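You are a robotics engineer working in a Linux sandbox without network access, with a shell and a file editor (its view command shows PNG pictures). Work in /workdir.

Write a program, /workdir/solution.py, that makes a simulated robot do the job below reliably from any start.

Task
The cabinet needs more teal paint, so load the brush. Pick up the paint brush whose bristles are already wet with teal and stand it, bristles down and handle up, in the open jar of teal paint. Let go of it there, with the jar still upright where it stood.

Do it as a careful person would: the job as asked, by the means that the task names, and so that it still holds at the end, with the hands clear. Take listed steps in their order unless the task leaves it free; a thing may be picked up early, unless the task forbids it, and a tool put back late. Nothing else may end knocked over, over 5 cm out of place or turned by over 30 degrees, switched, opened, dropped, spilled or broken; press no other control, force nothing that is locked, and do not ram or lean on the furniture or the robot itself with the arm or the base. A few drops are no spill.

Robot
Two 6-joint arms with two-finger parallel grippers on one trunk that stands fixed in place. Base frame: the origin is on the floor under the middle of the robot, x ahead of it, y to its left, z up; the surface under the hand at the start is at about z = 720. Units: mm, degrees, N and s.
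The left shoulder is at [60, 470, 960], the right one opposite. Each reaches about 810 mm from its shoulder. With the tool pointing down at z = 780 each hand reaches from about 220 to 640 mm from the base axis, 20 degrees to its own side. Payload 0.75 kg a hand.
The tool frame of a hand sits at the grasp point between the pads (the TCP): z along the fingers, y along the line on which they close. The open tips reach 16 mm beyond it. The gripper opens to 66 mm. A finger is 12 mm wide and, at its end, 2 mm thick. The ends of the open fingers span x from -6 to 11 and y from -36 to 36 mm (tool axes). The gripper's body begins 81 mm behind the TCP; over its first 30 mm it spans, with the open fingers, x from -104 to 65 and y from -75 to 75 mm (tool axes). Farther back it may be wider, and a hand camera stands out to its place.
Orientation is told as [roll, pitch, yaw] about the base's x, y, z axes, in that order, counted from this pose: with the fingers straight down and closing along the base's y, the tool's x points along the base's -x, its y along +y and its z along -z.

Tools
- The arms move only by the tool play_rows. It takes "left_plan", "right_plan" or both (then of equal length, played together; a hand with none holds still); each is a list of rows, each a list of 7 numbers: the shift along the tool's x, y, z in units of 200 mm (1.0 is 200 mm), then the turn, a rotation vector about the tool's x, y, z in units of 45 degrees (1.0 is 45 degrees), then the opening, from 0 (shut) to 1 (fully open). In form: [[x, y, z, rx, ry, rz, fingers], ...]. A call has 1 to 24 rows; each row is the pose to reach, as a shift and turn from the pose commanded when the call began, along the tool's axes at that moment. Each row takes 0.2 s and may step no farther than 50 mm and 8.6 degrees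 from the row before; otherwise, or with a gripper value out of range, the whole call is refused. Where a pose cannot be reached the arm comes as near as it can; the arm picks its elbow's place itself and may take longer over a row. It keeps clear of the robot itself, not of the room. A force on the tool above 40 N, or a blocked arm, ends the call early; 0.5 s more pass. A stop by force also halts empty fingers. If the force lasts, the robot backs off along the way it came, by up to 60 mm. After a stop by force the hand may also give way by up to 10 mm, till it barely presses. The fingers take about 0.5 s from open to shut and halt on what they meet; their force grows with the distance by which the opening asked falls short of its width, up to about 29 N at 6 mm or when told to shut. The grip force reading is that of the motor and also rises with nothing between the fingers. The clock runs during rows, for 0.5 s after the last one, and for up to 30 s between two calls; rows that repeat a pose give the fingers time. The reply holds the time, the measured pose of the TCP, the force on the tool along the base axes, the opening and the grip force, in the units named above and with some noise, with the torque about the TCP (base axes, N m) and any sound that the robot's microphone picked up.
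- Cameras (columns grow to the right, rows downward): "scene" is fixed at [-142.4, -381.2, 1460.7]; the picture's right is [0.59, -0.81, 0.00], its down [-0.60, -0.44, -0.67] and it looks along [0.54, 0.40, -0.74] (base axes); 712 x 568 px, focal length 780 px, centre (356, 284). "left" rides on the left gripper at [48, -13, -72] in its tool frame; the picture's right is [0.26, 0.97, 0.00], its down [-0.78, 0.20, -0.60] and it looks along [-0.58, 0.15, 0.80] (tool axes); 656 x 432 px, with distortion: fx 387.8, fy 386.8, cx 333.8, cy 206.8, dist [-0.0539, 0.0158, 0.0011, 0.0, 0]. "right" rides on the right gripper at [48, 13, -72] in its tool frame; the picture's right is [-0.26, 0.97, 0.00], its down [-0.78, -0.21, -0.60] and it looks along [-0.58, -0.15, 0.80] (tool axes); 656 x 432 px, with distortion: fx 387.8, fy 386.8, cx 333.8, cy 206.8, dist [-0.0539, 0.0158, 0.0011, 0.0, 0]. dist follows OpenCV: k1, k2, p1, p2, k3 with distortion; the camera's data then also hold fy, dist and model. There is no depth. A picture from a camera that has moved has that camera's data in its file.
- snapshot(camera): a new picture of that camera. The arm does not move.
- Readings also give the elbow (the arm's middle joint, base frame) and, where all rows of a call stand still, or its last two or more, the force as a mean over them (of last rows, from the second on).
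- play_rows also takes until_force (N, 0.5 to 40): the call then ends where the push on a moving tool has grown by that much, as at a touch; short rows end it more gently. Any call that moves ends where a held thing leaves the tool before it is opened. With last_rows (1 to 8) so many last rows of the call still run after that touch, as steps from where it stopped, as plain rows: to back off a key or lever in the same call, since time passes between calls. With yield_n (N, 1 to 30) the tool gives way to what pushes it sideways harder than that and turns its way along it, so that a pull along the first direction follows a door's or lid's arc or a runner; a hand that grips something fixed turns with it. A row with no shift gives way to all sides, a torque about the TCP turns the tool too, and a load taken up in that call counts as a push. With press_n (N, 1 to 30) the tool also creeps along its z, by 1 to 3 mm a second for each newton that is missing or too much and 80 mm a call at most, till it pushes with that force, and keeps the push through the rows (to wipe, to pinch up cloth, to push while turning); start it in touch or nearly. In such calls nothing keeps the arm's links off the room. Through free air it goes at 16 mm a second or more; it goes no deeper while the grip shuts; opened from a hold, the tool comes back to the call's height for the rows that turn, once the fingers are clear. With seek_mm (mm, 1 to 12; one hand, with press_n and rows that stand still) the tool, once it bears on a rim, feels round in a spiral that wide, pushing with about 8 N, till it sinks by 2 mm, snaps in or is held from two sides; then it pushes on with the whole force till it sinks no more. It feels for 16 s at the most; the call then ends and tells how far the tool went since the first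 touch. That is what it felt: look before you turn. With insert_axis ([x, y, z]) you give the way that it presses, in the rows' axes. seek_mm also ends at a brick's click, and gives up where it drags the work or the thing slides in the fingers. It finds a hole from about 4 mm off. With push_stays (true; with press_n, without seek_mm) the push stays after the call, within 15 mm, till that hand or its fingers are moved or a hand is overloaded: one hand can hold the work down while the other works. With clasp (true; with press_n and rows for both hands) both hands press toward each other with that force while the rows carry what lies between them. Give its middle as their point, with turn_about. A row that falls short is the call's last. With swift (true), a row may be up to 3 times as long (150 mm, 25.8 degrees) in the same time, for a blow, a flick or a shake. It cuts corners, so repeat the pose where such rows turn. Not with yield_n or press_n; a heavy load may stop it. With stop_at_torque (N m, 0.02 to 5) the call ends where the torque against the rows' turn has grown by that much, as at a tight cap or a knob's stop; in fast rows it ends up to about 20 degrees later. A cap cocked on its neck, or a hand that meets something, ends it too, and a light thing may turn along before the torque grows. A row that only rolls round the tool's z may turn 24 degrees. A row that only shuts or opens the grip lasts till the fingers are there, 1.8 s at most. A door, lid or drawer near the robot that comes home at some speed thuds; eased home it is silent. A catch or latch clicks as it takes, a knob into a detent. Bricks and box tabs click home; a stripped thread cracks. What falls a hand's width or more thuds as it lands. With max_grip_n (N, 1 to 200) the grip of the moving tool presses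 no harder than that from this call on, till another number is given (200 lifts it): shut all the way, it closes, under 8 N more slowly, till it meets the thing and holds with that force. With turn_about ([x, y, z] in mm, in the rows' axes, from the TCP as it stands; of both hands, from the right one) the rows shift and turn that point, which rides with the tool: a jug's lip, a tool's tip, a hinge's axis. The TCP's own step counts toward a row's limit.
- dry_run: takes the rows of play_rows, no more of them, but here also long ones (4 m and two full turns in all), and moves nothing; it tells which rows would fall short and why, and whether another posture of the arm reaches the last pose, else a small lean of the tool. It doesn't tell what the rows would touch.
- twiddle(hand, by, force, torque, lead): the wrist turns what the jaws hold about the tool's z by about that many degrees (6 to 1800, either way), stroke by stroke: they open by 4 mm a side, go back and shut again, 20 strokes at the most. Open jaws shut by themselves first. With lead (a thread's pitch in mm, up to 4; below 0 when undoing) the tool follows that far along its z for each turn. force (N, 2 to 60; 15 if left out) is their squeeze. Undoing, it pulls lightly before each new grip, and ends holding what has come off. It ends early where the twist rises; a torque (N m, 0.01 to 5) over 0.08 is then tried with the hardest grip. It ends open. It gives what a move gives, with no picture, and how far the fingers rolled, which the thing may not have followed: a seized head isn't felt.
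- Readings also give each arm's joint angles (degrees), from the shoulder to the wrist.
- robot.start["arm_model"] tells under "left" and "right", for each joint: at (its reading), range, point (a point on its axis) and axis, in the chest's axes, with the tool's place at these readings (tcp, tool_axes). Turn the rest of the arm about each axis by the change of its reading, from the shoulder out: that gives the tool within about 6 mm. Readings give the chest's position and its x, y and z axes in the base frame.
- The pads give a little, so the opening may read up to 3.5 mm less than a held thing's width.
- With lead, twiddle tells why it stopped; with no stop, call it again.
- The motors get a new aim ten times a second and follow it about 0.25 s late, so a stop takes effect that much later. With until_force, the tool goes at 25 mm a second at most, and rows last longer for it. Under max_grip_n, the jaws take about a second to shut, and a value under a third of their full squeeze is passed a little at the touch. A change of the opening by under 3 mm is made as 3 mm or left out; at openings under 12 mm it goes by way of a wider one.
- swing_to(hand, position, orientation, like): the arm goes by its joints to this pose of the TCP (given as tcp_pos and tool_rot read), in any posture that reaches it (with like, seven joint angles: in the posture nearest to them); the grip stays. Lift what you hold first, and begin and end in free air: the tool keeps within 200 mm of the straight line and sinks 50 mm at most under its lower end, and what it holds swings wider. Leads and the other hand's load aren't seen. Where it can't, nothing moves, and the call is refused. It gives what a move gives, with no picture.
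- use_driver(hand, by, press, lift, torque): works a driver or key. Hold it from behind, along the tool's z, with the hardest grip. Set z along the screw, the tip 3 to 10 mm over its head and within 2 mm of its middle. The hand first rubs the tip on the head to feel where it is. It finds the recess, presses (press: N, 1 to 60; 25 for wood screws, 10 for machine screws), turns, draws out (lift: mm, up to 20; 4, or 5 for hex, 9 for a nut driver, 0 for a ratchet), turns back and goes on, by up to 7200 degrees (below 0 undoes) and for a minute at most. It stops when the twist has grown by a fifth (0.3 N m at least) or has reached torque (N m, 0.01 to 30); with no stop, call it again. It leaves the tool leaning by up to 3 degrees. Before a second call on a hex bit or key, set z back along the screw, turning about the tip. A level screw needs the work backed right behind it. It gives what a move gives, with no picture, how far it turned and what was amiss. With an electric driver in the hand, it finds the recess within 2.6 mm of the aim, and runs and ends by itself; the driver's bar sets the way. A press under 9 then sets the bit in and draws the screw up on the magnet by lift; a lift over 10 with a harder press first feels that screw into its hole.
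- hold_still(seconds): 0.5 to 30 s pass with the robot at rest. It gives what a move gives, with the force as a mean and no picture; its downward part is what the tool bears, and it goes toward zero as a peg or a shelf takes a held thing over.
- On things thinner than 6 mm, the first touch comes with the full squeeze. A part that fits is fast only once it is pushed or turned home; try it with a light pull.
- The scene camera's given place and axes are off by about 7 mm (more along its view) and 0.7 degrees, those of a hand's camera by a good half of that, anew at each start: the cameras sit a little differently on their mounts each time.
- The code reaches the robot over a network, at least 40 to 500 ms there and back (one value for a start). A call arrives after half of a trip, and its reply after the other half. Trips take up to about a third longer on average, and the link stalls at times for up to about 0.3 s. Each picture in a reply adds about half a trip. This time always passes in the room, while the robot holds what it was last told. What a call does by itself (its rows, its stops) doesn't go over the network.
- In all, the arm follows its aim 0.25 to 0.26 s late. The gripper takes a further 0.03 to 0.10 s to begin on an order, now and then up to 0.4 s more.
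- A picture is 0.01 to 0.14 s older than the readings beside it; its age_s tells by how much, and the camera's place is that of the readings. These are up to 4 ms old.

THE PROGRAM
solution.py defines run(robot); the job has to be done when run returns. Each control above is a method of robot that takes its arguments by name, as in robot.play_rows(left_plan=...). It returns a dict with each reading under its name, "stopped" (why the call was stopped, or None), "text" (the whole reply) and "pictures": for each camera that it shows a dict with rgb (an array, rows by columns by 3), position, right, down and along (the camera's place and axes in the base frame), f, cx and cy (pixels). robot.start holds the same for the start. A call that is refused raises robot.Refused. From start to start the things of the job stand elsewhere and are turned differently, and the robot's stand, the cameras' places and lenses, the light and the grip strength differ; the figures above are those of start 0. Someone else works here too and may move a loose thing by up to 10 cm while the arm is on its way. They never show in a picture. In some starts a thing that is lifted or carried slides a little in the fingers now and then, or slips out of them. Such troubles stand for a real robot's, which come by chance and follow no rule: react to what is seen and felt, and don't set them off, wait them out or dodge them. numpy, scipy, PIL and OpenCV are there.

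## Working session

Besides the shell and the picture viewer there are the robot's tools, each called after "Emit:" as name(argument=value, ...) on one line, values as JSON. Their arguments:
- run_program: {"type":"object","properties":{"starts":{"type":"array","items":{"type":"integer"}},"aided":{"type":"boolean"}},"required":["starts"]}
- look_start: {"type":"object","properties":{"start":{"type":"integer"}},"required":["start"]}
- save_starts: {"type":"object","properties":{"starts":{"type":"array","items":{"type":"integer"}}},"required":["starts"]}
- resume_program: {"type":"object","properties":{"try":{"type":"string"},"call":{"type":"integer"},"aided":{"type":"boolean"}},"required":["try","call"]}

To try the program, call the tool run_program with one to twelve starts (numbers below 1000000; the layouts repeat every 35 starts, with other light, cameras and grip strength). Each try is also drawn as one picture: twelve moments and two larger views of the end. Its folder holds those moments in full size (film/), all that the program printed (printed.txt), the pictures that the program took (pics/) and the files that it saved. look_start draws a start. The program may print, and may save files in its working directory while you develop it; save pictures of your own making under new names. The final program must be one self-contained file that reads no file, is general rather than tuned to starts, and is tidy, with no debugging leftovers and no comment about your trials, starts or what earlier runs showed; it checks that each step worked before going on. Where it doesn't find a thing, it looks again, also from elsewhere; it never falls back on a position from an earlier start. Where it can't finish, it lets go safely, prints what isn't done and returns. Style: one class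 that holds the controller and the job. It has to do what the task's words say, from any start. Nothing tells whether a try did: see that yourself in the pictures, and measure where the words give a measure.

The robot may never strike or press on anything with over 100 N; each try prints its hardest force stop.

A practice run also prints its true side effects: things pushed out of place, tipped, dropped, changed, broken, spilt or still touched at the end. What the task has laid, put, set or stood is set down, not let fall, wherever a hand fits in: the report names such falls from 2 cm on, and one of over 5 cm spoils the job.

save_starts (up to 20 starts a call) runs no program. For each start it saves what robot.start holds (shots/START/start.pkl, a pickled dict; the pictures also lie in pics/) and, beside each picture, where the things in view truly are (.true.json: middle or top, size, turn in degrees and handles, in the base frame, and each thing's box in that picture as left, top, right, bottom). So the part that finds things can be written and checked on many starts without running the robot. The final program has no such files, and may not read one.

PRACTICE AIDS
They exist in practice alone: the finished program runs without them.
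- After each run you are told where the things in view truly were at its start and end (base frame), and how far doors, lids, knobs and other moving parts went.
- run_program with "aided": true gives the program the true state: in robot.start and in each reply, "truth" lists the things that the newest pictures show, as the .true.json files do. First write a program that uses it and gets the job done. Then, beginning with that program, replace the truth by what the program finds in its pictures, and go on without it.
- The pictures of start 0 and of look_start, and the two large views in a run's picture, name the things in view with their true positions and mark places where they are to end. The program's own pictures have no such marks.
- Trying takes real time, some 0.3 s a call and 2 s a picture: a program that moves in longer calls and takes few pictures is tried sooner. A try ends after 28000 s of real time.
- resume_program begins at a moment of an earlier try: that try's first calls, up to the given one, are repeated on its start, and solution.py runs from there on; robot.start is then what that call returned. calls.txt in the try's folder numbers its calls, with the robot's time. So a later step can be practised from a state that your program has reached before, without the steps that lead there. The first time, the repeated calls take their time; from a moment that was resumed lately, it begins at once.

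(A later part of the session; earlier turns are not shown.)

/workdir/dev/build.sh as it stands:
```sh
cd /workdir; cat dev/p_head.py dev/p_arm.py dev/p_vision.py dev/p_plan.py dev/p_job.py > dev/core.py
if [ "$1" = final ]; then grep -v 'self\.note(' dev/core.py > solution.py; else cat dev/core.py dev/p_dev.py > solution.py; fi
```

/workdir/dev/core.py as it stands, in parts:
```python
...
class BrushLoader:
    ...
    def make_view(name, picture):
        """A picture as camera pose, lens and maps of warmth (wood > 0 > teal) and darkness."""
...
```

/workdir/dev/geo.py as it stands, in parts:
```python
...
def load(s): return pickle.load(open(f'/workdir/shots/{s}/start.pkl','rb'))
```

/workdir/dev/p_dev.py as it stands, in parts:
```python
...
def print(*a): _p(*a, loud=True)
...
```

```bash
cd /workdir && cat dev/p_job.py dev/p_dev.py
```

```text
    # ------------------------------------------------------------------ finding the things

    def take_in(self, view):
        """Fill in whichever of jar and brush is still missing from this view."""
        self.table_views = self.table_views[-3:] + [view]
        if self.jar is None:
            jar, _ = self.find_jar(view)
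            self.jar = None if jar is None else np.r_[jar[:2, 3], TABLE_Z]
        if self.brush is None:
            brush = self.find_lying_brush(view)
            self.brush = None if brush is None else self.on_table(brush)
        return self.jar is not None and self.brush is not None

    def survey(self):
        """Find jar and brush anew: in the scene, then with the arms out of its view, then from both hands."""
        self.jar = self.brush = None
        self.table_views = []
        if self.take_in(self.look("scene")):
            return
        for hand in HANDS:
            self.park(hand)
        if self.take_in(self.look("scene")):
            return
        for x, y, hand in itertools.product((340, 500, 240), (100, -100, 290), HANDS[::-1]):
            target = np.array([x, y * np.sign(self.arms[hand]["shoulder"][1]), TABLE_Z])
            for bearing, slope in itertools.product((0, 45, -45), (15, 35)):
                pose = self.watching_pose(target, bearing, slope, 400)
                parked = self.spheres(OTHER[hand], self.parking_pose(OTHER[hand]))
                if self.fits(hand, [pose], parked):
                    self.park(OTHER[hand])
                    self.travel(hand, pose)
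                    if self.take_in(self.look(hand)):
                        return
                    break
        raise Setback("the jar was not found" if self.jar is None else "the wet brush was not found")

    def sight_jar(self, camera):
        """A new view, its pose corrected so that the jar stands at its known place; None if the jar is not in it."""
        view = self.look(camera)
        eye, jar, seen = self.jar_sights.get(camera, (np.zeros((4, 4)), None, 0))
        agreeing = 0
        if np.linalg.norm(eye - view["pose"]) < 1.0:
            jar, agreeing = self.fit(view, self.jar_edges, jar, (3, 3, 0.5, 0.1, 0.1, 0.01))
            self.note("jarrefit", view, jar, agreeing)
        if agreeing < max(30, 0.6 * seen):
            jar, agreeing = self.find_jar(view, self.jar)
            if jar is None:
                return None
            self.jar_sights[camera] = view["pose"], jar, agreeing
        if not self.agrees(view, jar, self.jar):
            self.jar, self.jar_sights = np.r_[jar[:2, 3], TABLE_Z], {}
            raise Setback("the jar is not where it was seen before")
        return dict(view, pose=shift(*self.jar) @ np.linalg.inv(jar) @ view["pose"])

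    # ------------------------------------------------------------------ taking and laying down the brush

    def line_up(self):
        """Plan the grasp and confirm it from the hand's camera; plans anew if the brush has been moved."""
        for _ in range(4):
            hand, grip, outlook, way = self.plan_pick()
            self.note("plan", hand, grip, way)
            self.park(OTHER[hand])
            self.travel(hand, outlook)
            view = self.look(hand)
            seen = self.find_lying_brush(view, apply(self.brush, [BRISTLE_END, 0, 0]))
            if seen is None:
                raise Setback("the brush is no longer where it was seen")
            self.table_views.append(view)
            change = twist_between(self.brush, self.on_table(seen))
            if np.linalg.norm(change[:2]) < 50 and abs(change[5]) < 15:
                self.sight_jar("scene")
                return hand, grip, way, self.lying(apply(seen, [NECK, 0, 0]), heading(seen[:3, 0]))
            print("The brush has been moved.")
            self.brush = self.on_table(seen)
        raise Setback("the brush keeps being moved")

    def close_look(self, hand, expected):
        """The brush's pose from close by, where the picture shows only a part of it."""
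        view = self.look(hand)
        neck, yaw = apply(expected, [NECK, 0, 0]), heading(expected[:3, 0])
        steps = np.arange(-21, 22, 3.0)
        poses = np.array([self.lying(neck + [dx, dy, dz], yaw + turned)
                          for dx, dy, dz, turned in itertools.product(steps, steps, (-8, 0, 8), (-4, 0, 4))])
        seen = self.confirm_lying_brush(view, poses, 0.25, 22)
        if seen is None:
            raise Setback("the brush is not under the hand")
        return self.lying(apply(seen, [NECK, 0, 0]), heading(seen[:3, 0]))

    def grasp(self, hand, grip, brush):
        """Come down in stages, correcting by sight, rest the fingertips on the table and close."""
        station = apply(grip, FINGER_CORNERS.mean(axis=0))[0]
        width = 2 * np.interp(station, BRUSH_STATIONS, BRUSH_HALF_WIDTHS)
        level = self.on_table(brush)
        self.move(hand, self.leg(hand, self.pose(hand), shift(z=75) @ level @ grip, None, 0.0)
                  or self.line(self.pose(hand), shift(z=75) @ level @ grip))
        brush = self.close_look(hand, brush)
        self.settle(hand, shift(z=30) @ brush @ grip)
        brush = self.close_look(hand, brush)
        self.brush = self.on_table(brush)
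        self.note("grasp", hand, brush, grip)
        if abs(brush[2, 3] - BRUSH_AXIS_Z) > 22:
            raise Setback("the brush does not lie on the table")
        self.fingers[hand] = min(1.0, (width + 30) / FULL_OPENING)
        self.settle(hand, shift(z=16) @ brush @ grip)
        self.touch_down(hand, brush @ grip)
        self.set_fingers(hand, 0.0, 4)
        self.note("shut", hand, None, width)
        if not width - 7 < self.opening(hand) < width + 9:
            raise Setback("the fingers did not close on the brush's handle")
        self.holder, self.in_hand = hand, np.linalg.inv(grip)

    def release(self, hand):
        self.holder = None
        self.set_fingers(hand, self.opening(hand) + 4)
        self.set_fingers(hand, self.opening(hand) + 25)

    def lay_down(self, hand, spot):
        """Lower the held brush onto the table until the fingertips rest there, and let go."""
        target = spot @ np.linalg.inv(self.in_hand)
        self.settle(hand, shift(z=15) @ target)
        self.touch_down(hand, target)
        self.release(hand)
        self.withdraw(hand)

    def withdraw(self, hand):
        """Take an empty hand up out of the things on the table, and open it."""
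        rise = CARRY_Z - 40 - self.pose(hand)[2, 3]
        if self.opening(hand) < 30:
            self.set_fingers(hand, 40.0)
        if rise > 0:
            self.follow(hand, self.line(self.pose(hand), shift(z=rise) @ self.pose(hand)))
        self.set_fingers(hand, FULL_OPENING)

    def pick_up(self):
        """Leave the brush held at carrying height; if it lies awkwardly, move it to a better spot first."""
        for _ in range(3):
            hand, grip, way, seen = self.line_up()
            self.grasp(hand, grip, seen)
            lifted = way[-1][2, 3] > TABLE_Z + 100
            drift = self.pose(hand) @ np.linalg.inv(shift(z=-22) @ way[0])
            poses = [self.pose(hand)] + [drift @ pose for pose in way[:2]] + (way[2:] if lifted else way[2:-1])
            self.move(hand, [pose for start, end in zip(poses, poses[1:]) for pose in self.line(start, end, 20.0)])
            if lifted:
                return
            print("Moving the brush to where it can be taken by its neck.")
            self.brush = way[-1] @ self.in_hand
            self.lay_down(hand, self.brush)
        raise Setback("the brush could not be brought to a good spot")

    # ------------------------------------------------------------------ standing the brush in the jar

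    def seek_held_brush(self, view, expected, lowest):
        """The held brush's pose as one view has it, allowing for slip in the fingers; None if not seen."""
        pivot, steps = shift(x=NECK), np.arange(-48, 49, 6.0)
        turns = [expected @ pivot @ turn(1, pitch) @ turn(2, yaw) @ np.linalg.inv(pivot)
                 for pitch in range(-48, 49, 6) for yaw in (-6, 0, 6)]
        moves = np.array([shift(*(right * view["pose"][:3, 0] + down * view["pose"][:3, 1]))
                          for right in steps for down in steps])
        poses = (moves[:, None] @ np.array(turns)[None]).reshape(-1, 4, 4)

        def score(view, poses):
            likeness = (poses[:, :3, 0] @ expected[:3, 0]) ** 0.5
            return self.brush_score(view, poses, lowest) * likeness

        pose, best = self.best_pose(score, view, poses)
        self.note("held", view, pose, best)
        if best < 0.3:
            return None
        pose, agreeing = self.fit(view, partial(self.brush_edges, lowest=lowest), pose, (15, 15, 15, 5, 15, 8))
        self.note("heldfit", view, pose, agreeing)
        return pose if agreeing >= 20 else None

    def fit_held_brush(self, seeds, expected, spread, lowest):
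        """The pose that suits all views, starting from a guess for each, and how many edges agree with it."""
        edges, centre = partial(self.brush_edges, lowest=lowest), shift(x=NECK)
        matches = [self.match_edges(view, edges, seed, 6.0) for view, seed in seeds]
        pose, agreeing = seeds[0][1], 0
        for scale, reach_mm in ((12.0, None), (4.0, 4.5), (2.0, 3.0), (1.2, 3.0), (1.0, None)):
            pose, agreeing = self.solve_pose(matches, pose, expected, np.array(spread, float), scale, centre)
            if reach_mm:
                matches = [self.match_edges(view, edges, pose, reach_mm) for view, _ in seeds]
        self.note("joint", [view for view, _ in seeds], pose, (agreeing, twist_between(expected @ centre, pose @ centre)))
        return pose, agreeing

    def measure_brush(self, hand, views, spread, lowest=0.0):
        """Renew the brush's pose in the hand: where it was expected, unless the views show it better elsewhere."""
        expected, views = self.pose(hand) @ self.in_hand, [view for view in views if view]
        if all(view["name"] == "scene" for view in views):
            raise Setback("the watching hand does not see the jar")
        pose, agreeing = self.fit_held_brush([(view, expected) for view in views], expected, spread, lowest)
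        seeds = [(view, self.seek_held_brush(view, expected, lowest)) for view in views]
        seeds = [(view, seed) for view, seed in seeds if seed is not None]
        if seeds:
            slid, _ = self.fit_held_brush(seeds, expected, SLIP_SPREAD, lowest)
            slid, count = self.fit_held_brush([(view, slid) for view in views], expected, SLIP_SPREAD, lowest)
            if count > 1.15 * agreeing:
                pose, agreeing = slid, count
        if not seeds or agreeing < 30:
            raise Setback("the held brush is not seen")
        self.in_hand = np.linalg.inv(self.pose(hand)) @ pose
        return pose

    def hover(self, hand):
        """Carry the brush over the jar and measure from two sides how it sits in the hand."""
        watcher = OTHER[hand]
        self.park(watcher)
        self.sight_jar("scene")
        bearings = sorted(self.bearings(hand, self.in_hand, self.pose(hand)),
                          key=lambda option: any(abs(wrap(option[1] - tried)) < 20 for tried in self.tried_bearings))
        plan = self.plan_insertion(hand, self.in_hand, self.pose(hand), bearings)
        if plan is None:
            raise Setback("the hand cannot bring the brush over the jar")
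        bearing, lookouts = plan
        self.tried_bearings.append(bearing)
        self.travel(hand, self.insertion_poses(bearing, self.in_hand)[0])
        views = []
        for lookout in lookouts:
            self.travel(watcher, lookout)
            views.append(self.sight_jar(watcher))
        views.append(self.sight_jar("scene"))
        if sum(view is not None for view in views) < 2:
            raise Setback("the jar is not seen from two sides")
        self.measure_brush(hand, views, SLIP_SPREAD)
        return bearing

    def steer(self, hand, target, lowest, tolerance, step=12.0):
        """Move and look until the brush's head is at `target`."""
        head = np.array([[0, 0, 0], [FERRULE_END, 0, 0]])
        for _ in range(4):
            self.settle(hand, target @ np.linalg.inv(self.in_hand), apply(self.in_hand, head.mean(axis=0)),
                        tolerance * 0.6, step)
            pose = self.measure_brush(hand, [self.sight_jar(OTHER[hand]), self.sight_jar("scene")], SWAY_SPREAD, lowest)
            miss = np.linalg.norm((apply(pose, head) - apply(target, head)) * [1, 1, 0.6], axis=1).max()
            self.note("stage", hand, pose, (lowest, miss))
            if miss < tolerance:
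                break
        if miss > 9:
            raise Setback("the brush does not go where it is steered")

    def lower_in(self, hand, bearing):
        """Lower the brush into the jar in stages, looking after each, and set it on the floor beside the rim."""
        self.steer(hand, self.standing(bearing, HOVER_HEIGHT - 14), 0.0, 7.0)
        self.steer(hand, self.standing(bearing, MOUTH_HEIGHT), PAINT_END + 2, 6.0)
        self.steer(hand, self.standing(bearing, 14, gap=9.0), FERRULE_END, 5.0)
        self.steer(hand, self.standing(bearing, 7, gap=1.5), FERRULE_END, 2.5, 4.0)
        self.note("peek", hand, None, "at rim")
        self.touch_down(hand, self.standing(bearing, 2, gap=1.0) @ np.linalg.inv(self.in_hand))
        self.note("peek", hand, None, "down")

    def let_go(self, hand):
        self.stood = self.pose(hand) @ self.in_hand
        self.release(hand)
        self.note("peek", hand, None, "released")
        self.move(hand, self.line(self.pose(hand), self.pose(hand) @ shift(z=-RETREAT), 12.0))
        self.set_fingers(hand, FULL_OPENING)

    def stands_in_jar(self, hand):
        """Whether this hand's camera, and the scene if it can, show the upright jar with a handle rising out of it."""
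        views = [self.sight_jar(hand), self.sight_jar("scene")]
        if views[0] is None:
            return False
        poses = np.array([self.standing(bearing, height, lean, gap) for bearing in range(0, 360, 4)
                          for lean in range(0, 44, 2) for height, gap in ((0, 0), (8, 0), (0, 6))])
        scores = np.min([self.brush_score(view, poses, SHOULDER_END) for view in views if view], axis=0)
        self.note("stands", [view for view in views if view], poses[scores.argmax()], scores.max())
        if scores.max() < 0.5:
            return False
        self.stood = poses[scores.argmax()]
        return True

    # ------------------------------------------------------------------ the job

    def attempt(self):
        """Do whatever is left of the job."""
        if self.holder is None:
            self.survey()
            self.pick_up()
        hand = self.holder
        self.lower_in(hand, self.hover(hand))
        self.let_go(hand)
        if not self.stands_in_jar(OTHER[hand]):
            raise Setback("the brush is not seen standing in the jar")
        for side in (OTHER[hand], hand):
            self.park(side)
        self.note("peek", hand, None, "end")

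    def recover(self):
        """Bring the arms up into free air after a setback."""
        for hand in HANDS:
            if hand == self.holder:
                rise = CARRY_Z - self.pose(hand)[2, 3]
                if rise > 5:
                    self.follow(hand, self.line(self.pose(hand), shift(z=rise) @ self.pose(hand)))
            else:
                self.withdraw(hand)

    def run(self):
        for _ in range(ATTEMPTS):
            try:
                self.attempt()
                print("Done: the brush stands in the jar.")
                return
            except Setback as setback:
                print(f"Setback: {setback}.")
            try:
                self.recover()
            except Setback as setback:
                print(f"Setback: {setback}.")
        print("Not done: the brush does not stand in the jar.")


def run(robot):
    BrushLoader(robot).run()


import pickle as _pk, builtins as _b
np.set_printoptions(precision=1, suppress=True, linewidth=200)
_LOG = []
_F = open('log.txt', 'w')
def _p(*a, loud=False):
    _b.print(*a, file=_F, flush=True)
    if loud: _b.print(*a)
def print(*a): _p(*a, loud=True)
def _true(rep, tag='', loud=False):
    T = {t['name']: t for t in rep.get("truth") or []}
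    t, j = T.get('wet paint brush'), T.get('teal paint jar')
    s = ''
    if t:
        s += f"{t['centre']} yaw {t['yaw']} tilt {t['tilt']} z {t['foot_top_z']}"
        if j and t['tilt'] > 30:
            c, y, e = np.array(t['centre']), np.radians(t['yaw']), np.radians(t['tilt'])
            h = -np.array([np.cos(y), np.sin(y)])
            d = c[:2] - 114 * np.cos(e) * h - j['centre'][:2]
            s += f" tip along {d @ h:.1f} across {h[0]*d[1]-h[1]*d[0]:.1f}"
    if j: s += f" jar {j['centre']}"
    if s: _p('    TRUE', tag, s, loud=loud)
def _note(self, kind, a, b, c):
    t = self.state.get("time", 0)
    if kind == "follow":
        e = (self.pose(a) - b)[:3, 3]
        _p(f"  {t} mv {a[0]} n{c} to {b[:3,3].round()} err {e} {np.linalg.norm(twist_between(b, self.pose(a))[3:]):.1f}d F {self.state[a+'_force']} op {self.opening(a)} {self.state['stopped'] or ''}",
              [l for l in self.state['text'].split('\n') if not l.startswith(('left_', 'right_', 'time', 'chest', 'left joints', 'right joints'))] or '')
    elif kind == "plan":
        _p(f"{t} PLAN {a} station {b[0,3]:.0f} tilt {np.degrees(np.arcsin(-b[0,2])):.0f} roll {np.degrees(np.arcsin(b[2,1])):.0f} side {int(b[1,1]<0)} to {c[-1][:3,3].round()} jar {self.jar} neck {apply(self.brush,[NECK,0,0])} yaw {heading(self.brush[:3,0]):.0f}")
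    elif kind == "grasp":
        _p(f"{t} GRASP neck {apply(b,[NECK,0,0])} yaw {heading(b[:3,0]):.1f}")
    elif kind == "shut":
        _p(f"{t} SHUT opening {self.opening(a)} want {c:.1f} grip {self.state[a+'_grasp_force']} tcp {self.pose(a)[:3,3]} F {self.state[a+'_force']}")
    elif kind == "stage":
        _p(f"{t} STAGE {c[0]} miss {c[1]:.1f} tip-jar {b[:3,3]-self.jar} axis {(b[:3,0]*100).round()}")
    elif kind == "joint":
        _p(f"{t} JOINT {[v['name'] for v in a]} agree {c[0]} change {c[1]}")
        for v in a: _LOG.append((kind, v['index'], v['pose'], b))
    elif kind == "stands":
        _p(f"{t} STANDS {[v['name'] for v in a]} score {c:.2f} lean {np.degrees(np.arccos(b[2,0])):.0f}", loud=True)
        for v in a: _LOG.append((kind, v['index'], v['pose'], b))
    elif kind == "peek":
        if self.robot.start.get("truth") is not None:
            _true(self.robot.snapshot(camera="scene" if c == "end" else OTHER[a]), c, loud=True)
    else:
        where = None if b is None else (b[:3, 3] if kind.startswith('jar') else apply(b, [NECK, 0, 0]))
        _p(f"    {kind} {a['name']}#{a['index']} {c:.2f} {where if kind.endswith('fit') or c < 0.5 else ''}")
        if b is not None: _LOG.append((kind, a['index'], a['pose'], b))
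BrushLoader.note = _note
_PICS = []
def _look(self, camera):
    rep = self.robot.snapshot(camera=camera)
    _PICS.append((camera, rep["pictures"][camera]))
    _true(rep)
    return dict(self.make_view(camera, rep["pictures"][camera]), index=len(_PICS) - 1)
BrushLoader.look = _look
_run = run
def run(robot):
    try: _run(robot)
    finally: _pk.dump((_PICS, _LOG), open('log.pkl', 'wb'))
_PLAYS = []
_play = BrushLoader.play
def _play_logged(self, hand, twists, **options):
    before = self.state
    try: _play(self, hand, twists, **options)
    finally:
        keep = lambda s: {k: v for k, v in s.items() if k not in ('pictures', 'arm_model', 'truth')}
        _PLAYS.append((hand, [np.array(t) for t in twists], keep(before), keep(self.state), self.holder))
        _pk.dump((_PLAYS, self.arms), open('plays.pkl', 'wb'))
BrushLoader.play = _play_logged
```

```bash
cd /workdir && sh dev/build.sh && python -c "import solution"
```

```text
(no output)
```

Emit:
run_program(starts=[0,4,6,7], aided=true)

```text
start 0: the program ran to its end; ended at 905 s after 414 calls; force stops 0; side effects: none; picture: runs/010_start0/film.png
truly, at the start (base frame, mm): wet paint brush middle [369.0, -6.0, 727.0], turned 30.0 degrees; teal paint jar middle [306.0, -229.0, 764.0], turned 160.0 degrees; used stir stick middle [440.0, 193.0, 722.0], turned -85.0 degrees; teal paint jar lid middle [475.0, -312.0, 727.0], turned -90.0 degrees; sanding block middle [550.0, 223.0, 735.0], turned -75.0 degrees; narrow paint brush middle [642.0, -5.0, 725.0], turned -94.0 degrees; black rag middle [470.0, -457.0, 734.0], its own corners [[495.0, -451.0, 721.0], [501.0, -396.0, 721.0], [393.0, -424.0, 721.0], [474.0, -555.0, 721.0]], 42% lying open; wide paint brush middle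 [711.0, -5.0, 728.0], turned -82.0 degrees
truly, at the end (base frame, mm): wet paint brush middle [291.0, -194.0, 823.0], turned -67.0 degrees; teal paint jar middle [306.0, -229.0, 764.0], turned 160.0 degrees; black rag middle [470.0, -457.0, 734.0], its own corners [[495.0, -451.0, 721.0], [501.0, -396.0, 721.0], [393.0, -424.0, 721.0], [474.0, -555.0, 721.0]], 42% lying open; teal paint jar lid middle [475.0, -312.0, 727.0], turned -90.0 degrees; used stir stick middle [440.0, 193.0, 722.0], turned -85.0 degrees; coral paint jar middle [459.0, -639.0, 754.0], turned -50.0 degrees; pink rag middle [555.0, -498.0, 734.0], its own corners [[552.0, -524.0, 721.0], [498.0, -535.0, 721.0], [516.0, -424.0, 721.0], [654.0, -493.0, 721.0]], 42% lying open
truly, parts that move: mirror door turns from 0 (shut) to 120 (open) degrees: 0 at the start, 0 to 0 on the way, 0 at the end
Setback: the brush is not under the hand.
    TRUE at rim [289.0, -206.0, 843.0] yaw -27.0 tilt 86 z [728.0, 958.0] tip along 17.6 across -12.8 jar [306.0, -229.0, 764.0]
    TRUE down [292.0, -204.0, 838.0] yaw -48.0 tilt 85 z [724.0, 953.0] tip along 18.0 across -6.3 jar [306.0, -229.0, 764.0]
    TRUE released [291.0, -194.0, 823.0] yaw -67.0 tilt 52 z [729.0, 917.0] tip along -32.1 across 0.1 jar [306.0, -229.0, 764.0]
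Setback: the brush is not seen standing in the jar.
Setback: the wet brush was not found.
Setback: the wet brush was not found.
Setback: the wet brush was not found.
Setback: the wet brush was not found.
Setback: the wet brush was not found.
Setback: the wet brush was not found.
Not done: the brush does not stand in the jar.

start 4: the program ran to its end; ended at 992 s after 458 calls; force stops 0; side effects: none; picture: runs/010_start4/film.png
truly, at the start (base frame, mm): wet paint brush middle [365.0, 156.0, 727.0], turned -57.0 degrees; teal paint jar middle [392.0, -134.0, 764.0], turned -9.0 degrees; teal paint jar lid middle [538.0, -75.0, 727.0], turned -90.0 degrees
truly, at the end (base frame, mm): wet paint brush middle [422.0, -159.0, 822.0], turned 141.0 degrees; teal paint jar middle [392.0, -135.0, 764.0], turned -8.0 degrees
truly, parts that move: mirror door turns from 0 (shut) to 120 (open) degrees: 0 at the start, 0 to 0 on the way, 0 at the end
    TRUE at rim [417.0, -150.0, 844.0] yaw 143.0 tilt 85 z [729.0, 958.0] tip along 19.7 across 2.3 jar [392.0, -134.0, 764.0]
    TRUE down [416.0, -154.0, 838.0] yaw 144.0 tilt 84 z [723.0, 952.0] tip along 18.7 across -1.3 jar [392.0, -135.0, 764.0]
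    TRUE released [422.0, -159.0, 822.0] yaw 141.0 tilt 51 z [729.0, 914.0] tip along -33.3 across 0.2 jar [392.0, -135.0, 764.0]
Setback: the brush is not seen standing in the jar.
Setback: the wet brush was not found.
Setback: the wet brush was not found.
Setback: the wet brush was not found.
Setback: the wet brush was not found.
Setback: the wet brush was not found.
Setback: the wet brush was not found.
Setback: the wet brush was not found.
Not done: the brush does not stand in the jar.

start 6: the program ran to its end; ended at 202 s after 147 calls; force stops 0; side effects: none; picture: runs/010_start6/film.png
truly, at the start (base frame, mm): wet paint brush middle [306.0, 210.0, 727.0], turned -24.0 degrees; teal paint jar middle [250.0, -113.0, 764.0], turned 8.0 degrees; teal paint jar lid middle [476.0, -175.0, 727.0], turned -90.0 degrees; used stir stick middle [441.0, 330.0, 722.0], turned -85.0 degrees
truly, at the end (base frame, mm): wet paint brush middle [250.0, -143.0, 838.0], turned 88.0 degrees; teal paint jar middle [252.0, -113.0, 764.0], turned 5.0 degrees; used stir stick middle [441.0, 330.0, 722.0], turned -85.0 degrees; black rag middle [520.0, -457.0, 734.0], its own corners [[545.0, -451.0, 721.0], [551.0, -396.0, 721.0], [443.0, -424.0, 721.0], [524.0, -555.0, 721.0]], 42% lying open; sanding block middle [551.0, 360.0, 735.0], turned -75.0 degrees; coral paint jar middle [509.0, -639.0, 754.0], turned -50.0 degrees
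Setback: the brush slipped out of the fingers.
Setback: the brush slipped out of the fingers.
Moving the brush to where it can be taken by its neck.
Setback: something is in the left hand's way.
    TRUE at rim [251.0, -141.0, 843.0] yaw 84.0 tilt 86 z [729.0, 957.0] tip along 20.8 across 4.0 jar [250.0, -112.0, 764.0]
    TRUE down [250.0, -143.0, 838.0] yaw 88.0 tilt 84 z [724.0, 952.0] tip along 18.1 across -1.0 jar [252.0, -113.0, 764.0]
    TRUE released [250.0, -143.0, 838.0] yaw 88.0 tilt 84 z [724.0, 952.0] tip along 18.1 across -1.0 jar [252.0, -113.0, 764.0]
192.4 STANDS ['right', 'scene'] score 0.92 lean 8
    TRUE end [250.0, -143.0, 838.0] yaw 88.0 tilt 84 z [724.0, 952.0] tip along 18.1 across -1.0 jar [252.0, -113.0, 764.0]
Done: the brush stands in the jar.

start 7: the program ran to its end; ended at 245 s after 139 calls; force stops 0; side effects: none; picture: runs/010_start7/film.png
truly, at the start (base frame, mm): wet paint brush middle [323.0, 68.0, 727.0], turned -170.0 degrees; teal paint jar middle [410.0, -93.0, 764.0], turned 5.0 degrees; used stir stick middle [540.0, 391.0, 722.0], turned -85.0 degrees; teal paint jar lid middle [575.0, -114.0, 727.0], turned -90.0 degrees; black rag middle [570.0, -307.0, 734.0], its own corners [[595.0, -301.0, 721.0], [601.0, -246.0, 721.0], [493.0, -274.0, 721.0], [574.0, -405.0, 721.0]], 42% lying open
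truly, at the end (base frame, mm): wet paint brush middle [411.0, -56.0, 820.0], turned -89.0 degrees; teal paint jar middle [411.0, -94.0, 764.0], turned 3.0 degrees; black rag middle [570.0, -307.0, 734.0], its own corners [[595.0, -301.0, 721.0], [601.0, -246.0, 721.0], [493.0, -274.0, 721.0], [574.0, -405.0, 721.0]], 42% lying open; teal paint jar lid middle [575.0, -114.0, 727.0], turned -90.0 degrees
truly, parts that move: mirror door turns from 0 (shut) to 120 (open) degrees: 0 at the start, 0 to 0 on the way, 0 at the end
Setback: the brush is not under the hand.
Setback: the brush is not under the hand.
Setback: the brush is no longer where it was seen.
Setback: the brush is not under the hand.
Setback: the brush is not under the hand.
Setback: the brush is not under the hand.
Setback: the watching hand does not see the jar.
    TRUE at rim [409.0, -120.0, 843.0] yaw 4.0 tilt 89 z [727.0, 958.0] tip along 1.8 across 25.8 jar [411.0, -94.0, 764.0]
    TRUE down [408.0, -122.0, 839.0] yaw 14.0 tilt 89 z [724.0, 955.0] tip along 8.7 across 26.2 jar [412.0, -94.0, 764.0]
    TRUE released [414.0, -83.0, 835.0] yaw -98.0 tilt 105 z [723.0, 947.0] tip along 40.8 across -1.4 jar [411.0, -94.0, 764.0]
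Setback: the brush is not seen standing in the jar.
Not done: the brush does not stand in the jar.
```

```bash
cd /workdir && grep -n -v '^  [0-9]' runs/010_start7/log.txt | cut -c1-170 | head -120
```

```text
1:    TRUE  [323.0, 68.0, 727.0] yaw -170.0 tilt 0 z [719.0, 734.0] jar [410.0, -93.0, 764.0]
2:    jar scene#0 0.67 
3:    jarfit scene#0 68.00 [416.  -83.  744.3]
4:    brush scene#0 0.97 
5:    brushfit scene#0 97.00 [344.8  78.6 750.4]
6:0.0 PLAN left station 137 tilt 20 roll 0 side 0 to [352.  80. 985.] jar [416. -83. 720.] neck [344.8  78.6 727. ] yaw 10
9:    TRUE  [323.0, 68.0, 727.0] yaw -170.0 tilt 0 z [719.0, 734.0] jar [410.0, -93.0, 764.0]
10:    brush left#1 0.92 
11:    brushfit left#1 82.00 [337.2  83.  730. ]
12:    TRUE  [323.0, 68.0, 727.0] yaw -170.0 tilt 0 z [719.0, 734.0] jar [410.0, -93.0, 764.0]
13:    jar scene#2 0.66 
14:    jarfit scene#2 68.00 [414.6 -83.2 740.5]
16:    TRUE  [323.0, 68.0, 727.0] yaw -170.0 tilt 0 z [719.0, 734.0] jar [410.0, -93.0, 764.0]
17:    brush left#3 0.34 [343.2  77.  722. ]
18:    brushfit left#3 47.00 [338.5  75.9 729.6]
20:    TRUE  [362.0, 18.0, 727.0] yaw -157.0 tilt 0 z [719.0, 734.0] jar [410.0, -93.0, 764.0]
21:    brush left#4 0.03 [332.5  54.9 737.6]
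22:Setback: the brush is not under the hand.
24:    TRUE  [362.0, 18.0, 727.0] yaw -157.0 tilt 0 z [719.0, 734.0] jar [410.0, -93.0, 764.0]
25:    jar scene#5 0.69 
26:    jarfit scene#5 68.00 [415.9 -83.  743.9]
27:    brush scene#5 0.98 
28:    brushfit scene#5 90.00 [381.5  32.6 747.7]
29:20.6 PLAN left station 138 tilt 25 roll 0 side 0 to [365.  67. 985.] jar [415.9 -83.  720. ] neck [381.5  32.6 727. ] yaw 22
31:    TRUE  [362.0, 18.0, 727.0] yaw -157.0 tilt 0 z [719.0, 734.0] jar [410.0, -93.0, 764.0]
32:    brush left#6 0.77 
33:    brushfit left#6 80.00 [373.5  36.4 727.8]
34:    TRUE  [362.0, 18.0, 727.0] yaw -157.0 tilt 0 z [719.0, 734.0] jar [410.0, -93.0, 764.0]
35:    jarrefit scene#7 65.00 [414.5 -83.  740.5]
37:    TRUE  [362.0, 18.0, 727.0] yaw -157.0 tilt 0 z [719.0, 734.0] jar [410.0, -93.0, 764.0]
38:    brush left#8 0.25 [379.5  27.4 719.8]
39:Setback: the brush is not under the hand.
41:    TRUE  [362.0, 18.0, 727.0] yaw -157.0 tilt 0 z [719.0, 734.0] jar [410.0, -93.0, 764.0]
42:    jar scene#9 0.67 
43:    jarfit scene#9 68.00 [415.8 -82.9 743.8]
44:    brush scene#9 0.25 [371.7  28.4 736. ]
46:    TRUE  [362.0, 18.0, 727.0] yaw -157.0 tilt 0 z [719.0, 734.0] jar [410.0, -93.0, 764.0]
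47:    brush scene#10 0.98 
48:    brushfit scene#10 92.00 [381.8  32.6 748.4]
49:41.2 PLAN left station 138 tilt 25 roll 0 side 0 to [365.  68. 985.] jar [415.8 -82.9 720. ] neck [381.8  32.6 727. ] yaw 22
51:    TRUE  [362.0, 18.0, 727.0] yaw -157.0 tilt 0 z [719.0, 734.0] jar [410.0, -93.0, 764.0]
52:    brush left#11 0.34 [375.5  33.9 699. ]
53:Setback: the brush is no longer where it was seen.
55:    TRUE  [362.0, 18.0, 727.0] yaw -157.0 tilt 0 z [719.0, 734.0] jar [410.0, -93.0, 764.0]
56:    jar scene#12 0.68 
57:    jarfit scene#12 68.00 [415.8 -83.  743.6]
58:    brush scene#12 0.98 
59:    brushfit scene#12 91.00 [381.2  32.5 747.5]
60:53.5 PLAN left station 138 tilt 25 roll 0 side 0 to [364.  67. 985.] jar [415.8 -83.  720. ] neck [381.2  32.5 727. ] yaw 22
62:    TRUE  [362.0, 18.0, 727.0] yaw -157.0 tilt 0 z [719.0, 734.0] jar [410.0, -93.0, 764.0]
63:    brush left#13 0.47 [374.9  33.8 699. ]
64:    brushfit left#13 60.00 [373.   35.9 724.6]
65:    TRUE  [362.0, 18.0, 727.0] yaw -157.0 tilt 0 z [719.0, 734.0] jar [410.0, -93.0, 764.0]
66:    jarrefit scene#14 67.00 [414.6 -83.  740.5]
68:    TRUE  [362.0, 18.0, 727.0] yaw -157.0 tilt 0 z [719.0, 734.0] jar [410.0, -93.0, 764.0]
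69:    brush left#15 0.21 [373.   23.9 716.6]
70:Setback: the brush is not under the hand.
72:    TRUE  [362.0, 18.0, 727.0] yaw -157.0 tilt 0 z [719.0, 734.0] jar [410.0, -93.0, 764.0]
73:    jar scene#16 0.68 
74:    jarfit scene#16 67.00 [415.7 -82.9 743.3]
75:    brush scene#16 0.25 [371.7  28.4 736. ]
77:    TRUE  [362.0, 18.0, 727.0] yaw -157.0 tilt 0 z [719.0, 734.0] jar [410.0, -93.0, 764.0]
78:    brush scene#17 0.99 
79:    brushfit scene#17 92.00 [381.8  32.6 748.4]
80:74.2 PLAN left station 138 tilt 25 roll 0 side 0 to [365.  67. 985.] jar [415.7 -82.9 720. ] neck [381.8  32.6 727. ] yaw 22
82:    TRUE  [362.0, 18.0, 727.0] yaw -157.0 tilt 0 z [719.0, 734.0] jar [410.0, -93.0, 764.0]
83:    brush left#18 0.57 
84:    brushfit left#18 79.00 [373.7  36.  728.2]
85:    TRUE  [362.0, 18.0, 727.0] yaw -157.0 tilt 0 z [719.0, 734.0] jar [410.0, -93.0, 764.0]
86:    jarrefit scene#19 68.00 [414.7 -83.2 740.5]
88:    TRUE  [362.0, 18.0, 727.0] yaw -157.0 tilt 0 z [719.0, 734.0] jar [410.0, -93.0, 764.0]
89:    brush left#20 0.22 [379.7  27.  720.2]
90:Setback: the brush is not under the hand.
92:    TRUE  [362.0, 18.0, 727.0] yaw -157.0 tilt 0 z [719.0, 734.0] jar [410.0, -93.0, 764.0]
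93:    jar scene#21 0.68 
94:    jarfit scene#21 67.00 [415.6 -83.  743.3]
95:    brush scene#21 0.70 
96:    brushfit scene#21 73.00 [381.   32.6 746.2]
97:90.7 PLAN left station 138 tilt 25 roll 0 side 0 to [364.  67. 985.] jar [415.6 -83.  720. ] neck [381.   32.6 727. ] yaw 22
99:    TRUE  [362.0, 18.0, 727.0] yaw -157.0 tilt 0 z [719.0, 734.0] jar [410.0, -93.0, 764.0]
100:    brush left#22 0.48 [374.7  33.8 699. ]
101:    brushfit left#22 65.00 [373.3  36.  725.2]
102:    TRUE  [362.0, 18.0, 727.0] yaw -157.0 tilt 0 z [719.0, 734.0] jar [410.0, -93.0, 764.0]
103:    jarrefit scene#23 68.00 [414.6 -83.2 740.5]
105:    TRUE  [362.0, 18.0, 727.0] yaw -157.0 tilt 0 z [719.0, 734.0] jar [410.0, -93.0, 764.0]
106:    brush left#24 0.15 [376.3  24.  717.2]
107:Setback: the brush is not under the hand.
109:    TRUE  [362.0, 18.0, 727.0] yaw -157.0 tilt 0 z [719.0, 734.0] jar [410.0, -93.0, 764.0]
110:    jar scene#25 0.67 
111:    jarfit scene#25 68.00 [415.6 -82.9 743.4]
112:    brush scene#25 0.22 [371.7  28.4 736. ]
114:    TRUE  [362.0, 18.0, 727.0] yaw -157.0 tilt 0 z [719.0, 734.0] jar [410.0, -93.0, 764.0]
115:    brush scene#26 0.99 
116:    brushfit scene#26 87.00 [381.2  32.5 747.3]
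117:111.5 PLAN left station 138 tilt 25 roll 0 side 0 to [364.  67. 985.] jar [415.6 -82.9 720. ] neck [381.2  32.5 727. ] yaw 22
119:    TRUE  [362.0, 18.0, 727.0] yaw -157.0 tilt 0 z [719.0, 734.0] jar [410.0, -93.0, 764.0]
120:    brush left#27 0.47 [374.9  33.9 699. ]
121:    brushfit left#27 63.00 [373.4  35.6 725.3]
122:    TRUE  [362.0, 18.0, 727.0] yaw -157.0 tilt 0 z [719.0, 734.0] jar [410.0, -93.0, 764.0]
123:    jarrefit scene#28 67.00 [414.6 -83.1 740.5]
125:    TRUE  [362.0, 18.0, 727.0] yaw -157.0 tilt 0 z [719.0, 734.0] jar [410.0, -93.0, 764.0]
126:    brush left#29 0.41 [376.4  29.6 725.3]
127:    brushfit left#29 55.00 [377.3  29.6 727.2]
130:    TRUE  [362.0, 18.0, 727.0] yaw -157.0 tilt 0 z [719.0, 734.0] jar [410.0, -93.0, 764.0]
131:    brush left#30 0.35 [374.3  26.6 735.2]
132:    brushfit left#30 51.00 [376.8  27.3 730.9]
133:125.3 GRASP neck [376.8  27.3 730.9] yaw 26.0
137:133.4 SHUT opening 15.5 want 15.2 grip 32.9 tcp [383.4  29.4 738. ] F [-6.6, 6.6, 3.6]
139:    TRUE  [341.0, 56.0, 974.0] yaw -160.0 tilt 1 z [966.0, 982.0] jar [410.0, -93.0, 764.0]
140:    jarrefit scene#31 65.00 [414.6 -83.1 740.5]
143:    TRUE  [417.0, -89.0, 960.0] yaw 143.0 tilt 85 z [845.0, 1074.0] tip along -6.8 across 7.4 jar [410.0, -93.0, 764.0]
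144:    jar right#32 0.61 
145:    jarfit right#32 72.00 [401.3 -95.  720.9]
147:    TRUE  [417.0, -89.0, 958.0] yaw 142.0 tilt 85 z [844.0, 1073.0] tip along -6.9 across 7.5 jar [410.0, -93.0, 764.0]
148:    jar right#33 0.58 
149:    jarfit right#33 73.00 [410.5 -94.5 726.6]
150:    TRUE  [417.0, -89.0, 958.0] yaw 142.0 tilt 85 z [843.0, 1073.0] tip along -6.9 across 7.5 jar [410.0, -93.0, 764.0]
151:    jarrefit scene#34 60.00 [414.3 -82.9 740.5]
152:149.7 JOINT ['right', 'right', 'scene'] agree 129 change [-1.3  4.4  1.8  3.4 -1.3 -4. ]
153:    held right#32 0.84 
```

View /workdir/runs/010_start7/film.png

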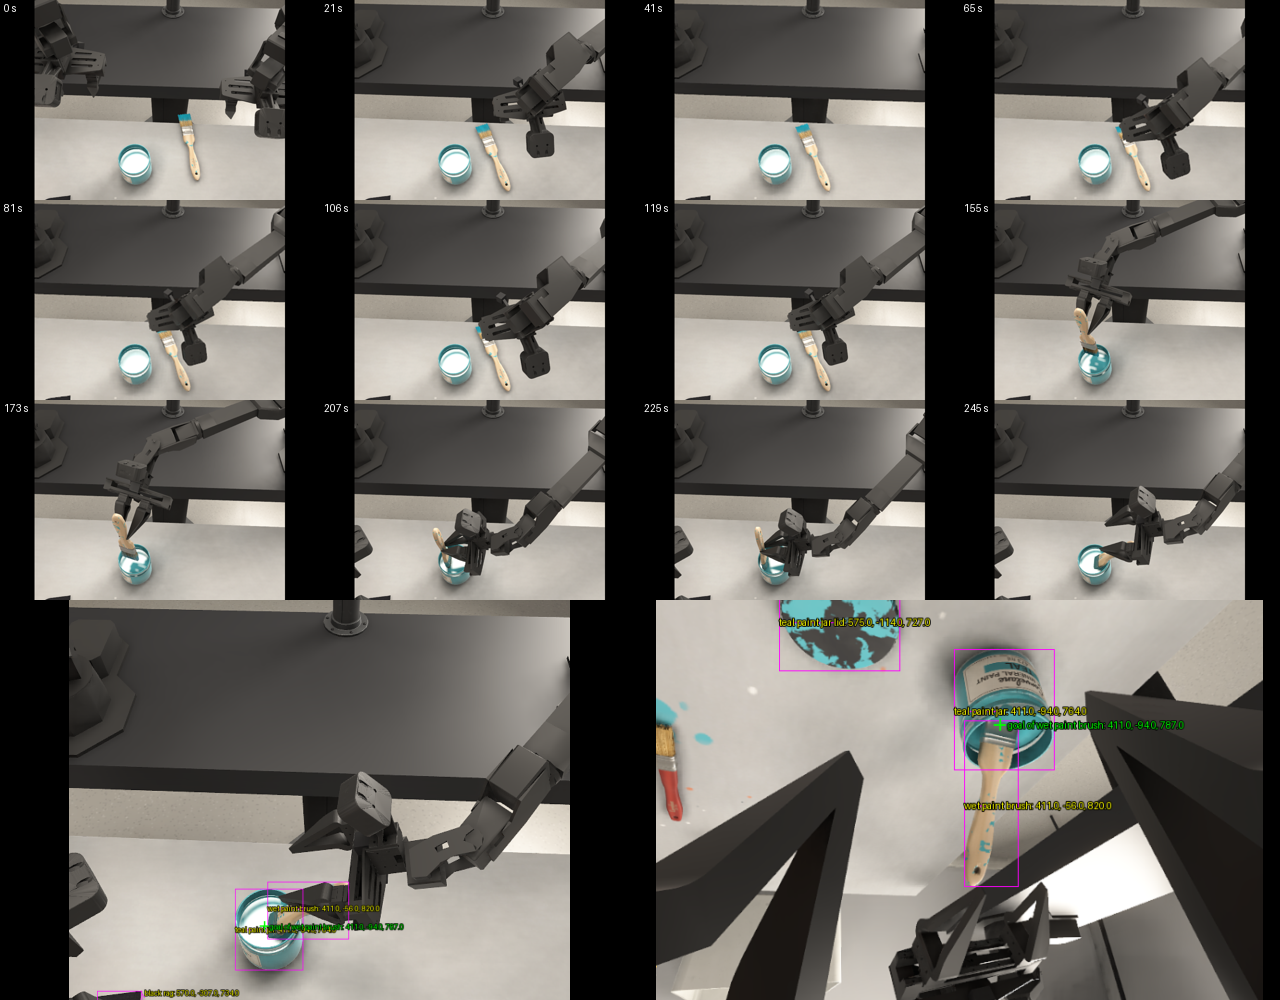

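```bash
cd /workdir && cat dev/ov.py; python dev/ov.py runs/010_start7 6 8 11 15 24 29
```

```text
"""overlay: python3 dev/ov.py rundir idx idx ...  (pictures with the logged fits)"""
import sys,pickle,numpy as np,cv2
g={}; exec(open('dev/core.py').read(),g); B=g['BrushLoader']; L=B.__new__(B)
pics,log=pickle.load(open(sys.argv[1]+'/log.pkl','rb'))
out=[]
for i in map(int,sys.argv[2:]):
    name,p=pics[i]; v=B.make_view(name,p); im=p['rgb'][...,::-1].copy()
    for kind,k,cam,pose in log:
        if k!=i or kind in('jar','held','brush') and any(l[0]==kind+'fit' and l[1]==i for l in log): continue
        w=dict(v,pose=cam)
        pts=(L.jar_edges if kind.startswith('jar') else L.brush_edges)(pose,cam[:3,3])[0]
        col={'jar':(0,0,255),'jarfit':(0,255,0),'joint':(255,0,255),'stands':(255,0,0)}.get(kind,(0,255,255) if kind.endswith('fit') else (0,0,255))
        for u in B.project(w,pts): cv2.circle(im,tuple(np.rint(u).astype(int).tolist()),1,col,-1)
    cv2.putText(im,f'{name}#{i}',(5,20),0,0.7,(0,0,255),2)
    c=np.zeros((568,712,3),np.uint8); c[:im.shape[0],:im.shape[1]]=im; out.append(c)
while len(out)%2: out.append(out[0]*0)
cv2.imwrite('dev/o.png',np.vstack([np.hstack(out[k:k+2]) for k in range(0,len(out),2)]))
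```

View /workdir/dev/o.png

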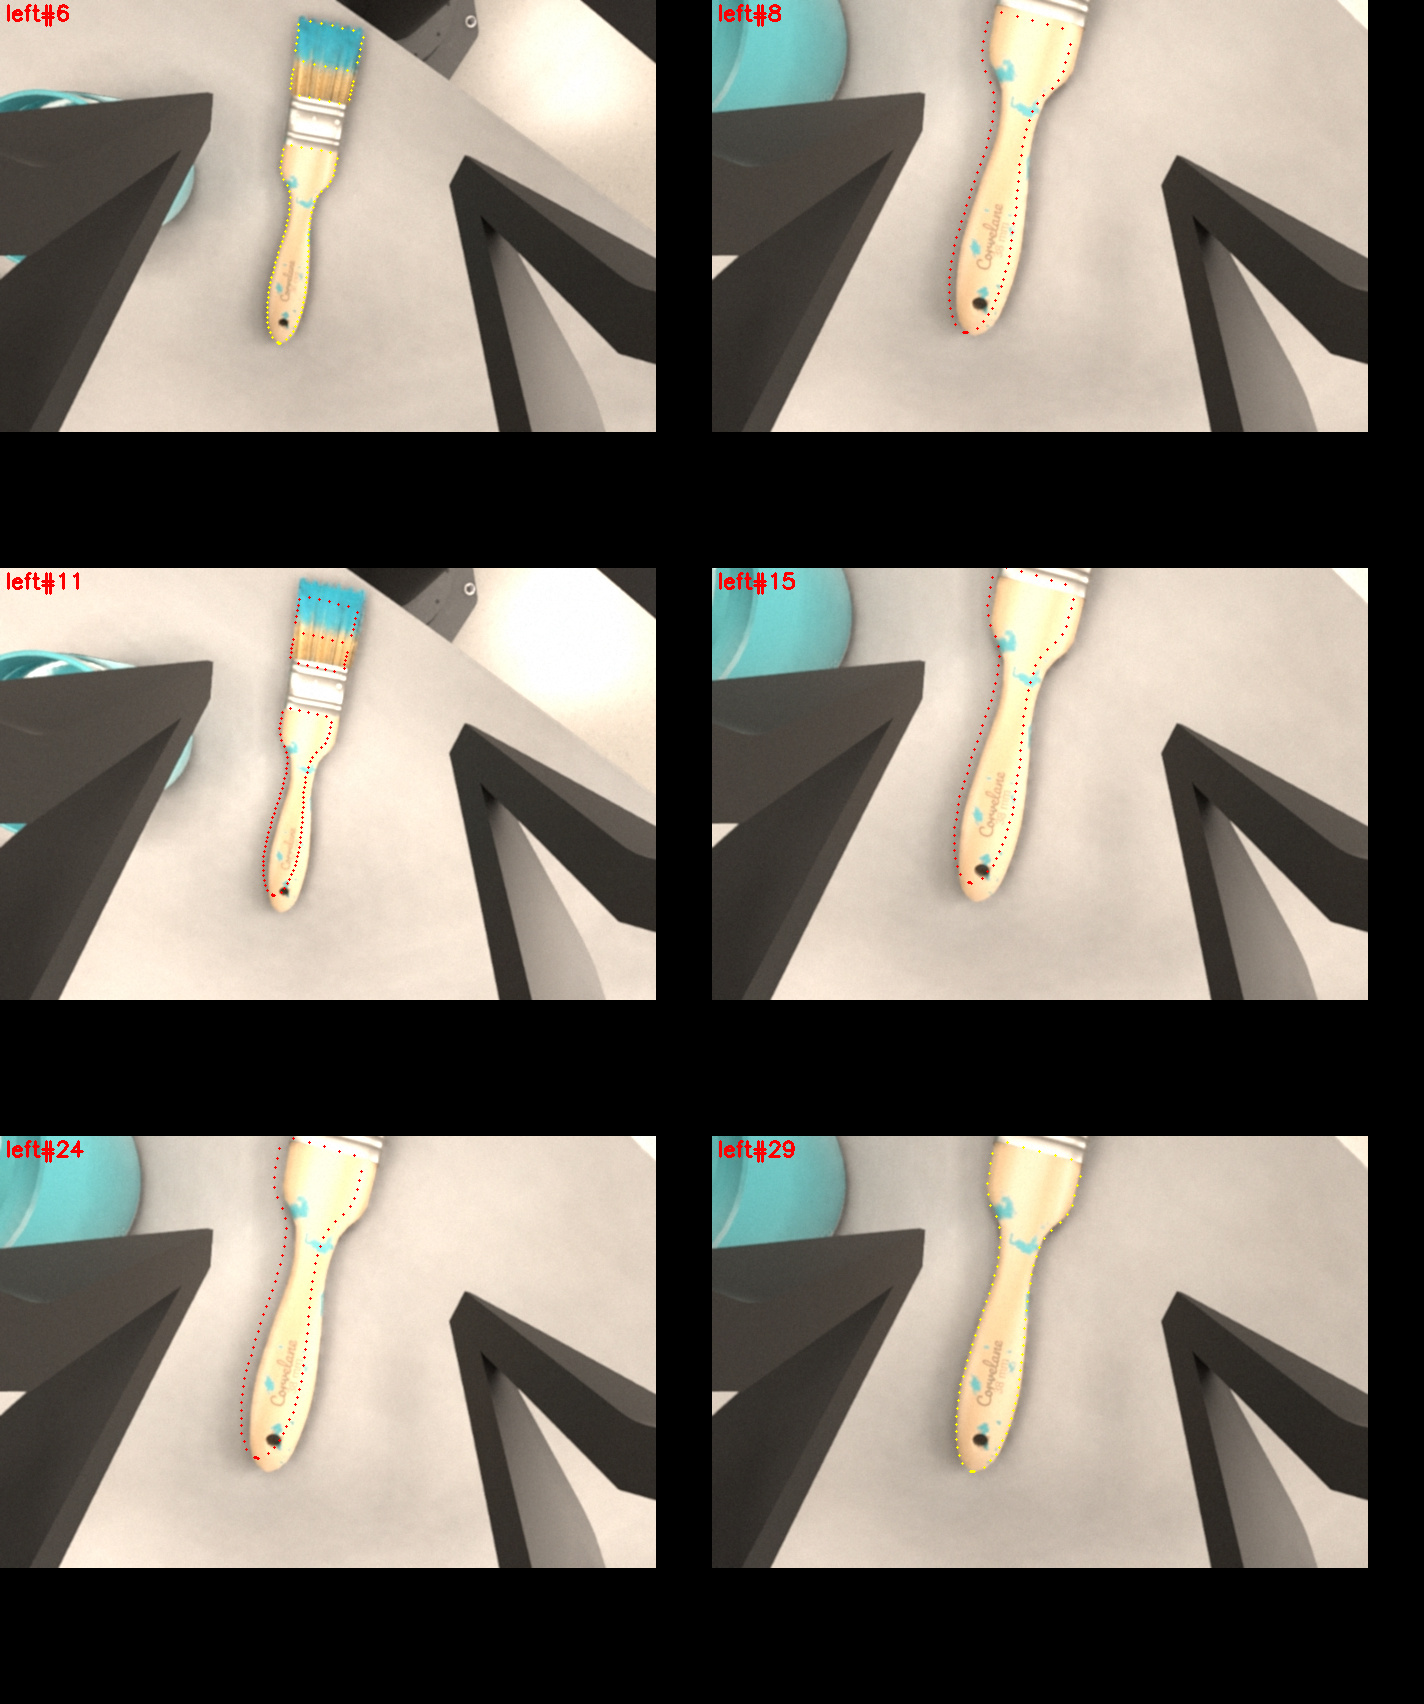

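```bash
cd /workdir && cat > dev/w.py <<'E'
import sys,pickle,numpy as np,cv2
g={}; exec(open('dev/core.py').read(),g); B=g['BrushLoader']; L=B.__new__(B)
out=[]
for a in sys.argv[1:]:
    d,i=a.split(':')
    pics,log=pickle.load(open('runs/'+d+'/log.pkl','rb'))
    name,p=pics[int(i)]; v=B.make_view(name,p); im=p['rgb'][...,::-1].copy()
    w=v['warmth']
    m=np.zeros_like(im); m[...,2]=np.clip(w/0.1,0,1)*255; m[...,0]=np.clip(-w/0.1,0,1)*255; m[...,1]=v['hidden']*60
    for x in (im,m):
        c=np.zeros((568,712,3),np.uint8); c[:x.shape[0],:x.shape[1]]=x; out.append(c[:im.shape[0]] if False else c)
o=np.vstack([np.hstack(out[k:k+2]) for k in range(0,len(out),2)])
cv2.imwrite('dev/o.png',cv2.resize(o,None,fx=0.7,fy=0.7,interpolation=cv2.INTER_AREA))
E
python dev/w.py 010_start7:11 010_start7:24
python - <<'E'
import pickle,numpy as np
pics,log=pickle.load(open('runs/010_start7/log.pkl','rb'))
im=pics[24][1]['rgb']
print(im[230,240:340:6]); print(im[50,280:390:8])
E
```

```text
[[202 189 174]
 [194 183 167]
 [184 171 157]
 [183 161 138]
 [254 234 188]
 [254 247 195]
 [255 239 184]
 [255 229 177]
 [239 196 152]
 [255 244 192]
 [255 255 210]
 [234 255 232]
 [255 255 228]
 [192 174 151]
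 [202 186 173]
 [232 214 199]
 [243 226 208]]
[[186 174 160]
 [255 222 169]
 [254 247 192]
 [255 255 219]
 [255 255 231]
 [255 255 232]
 [254 254 224]
 [255 255 212]
 [254 252 195]
 [254 253 209]
 [255 255 231]
 [255 247 194]
 [190 177 165]
 [217 202 186]]
```

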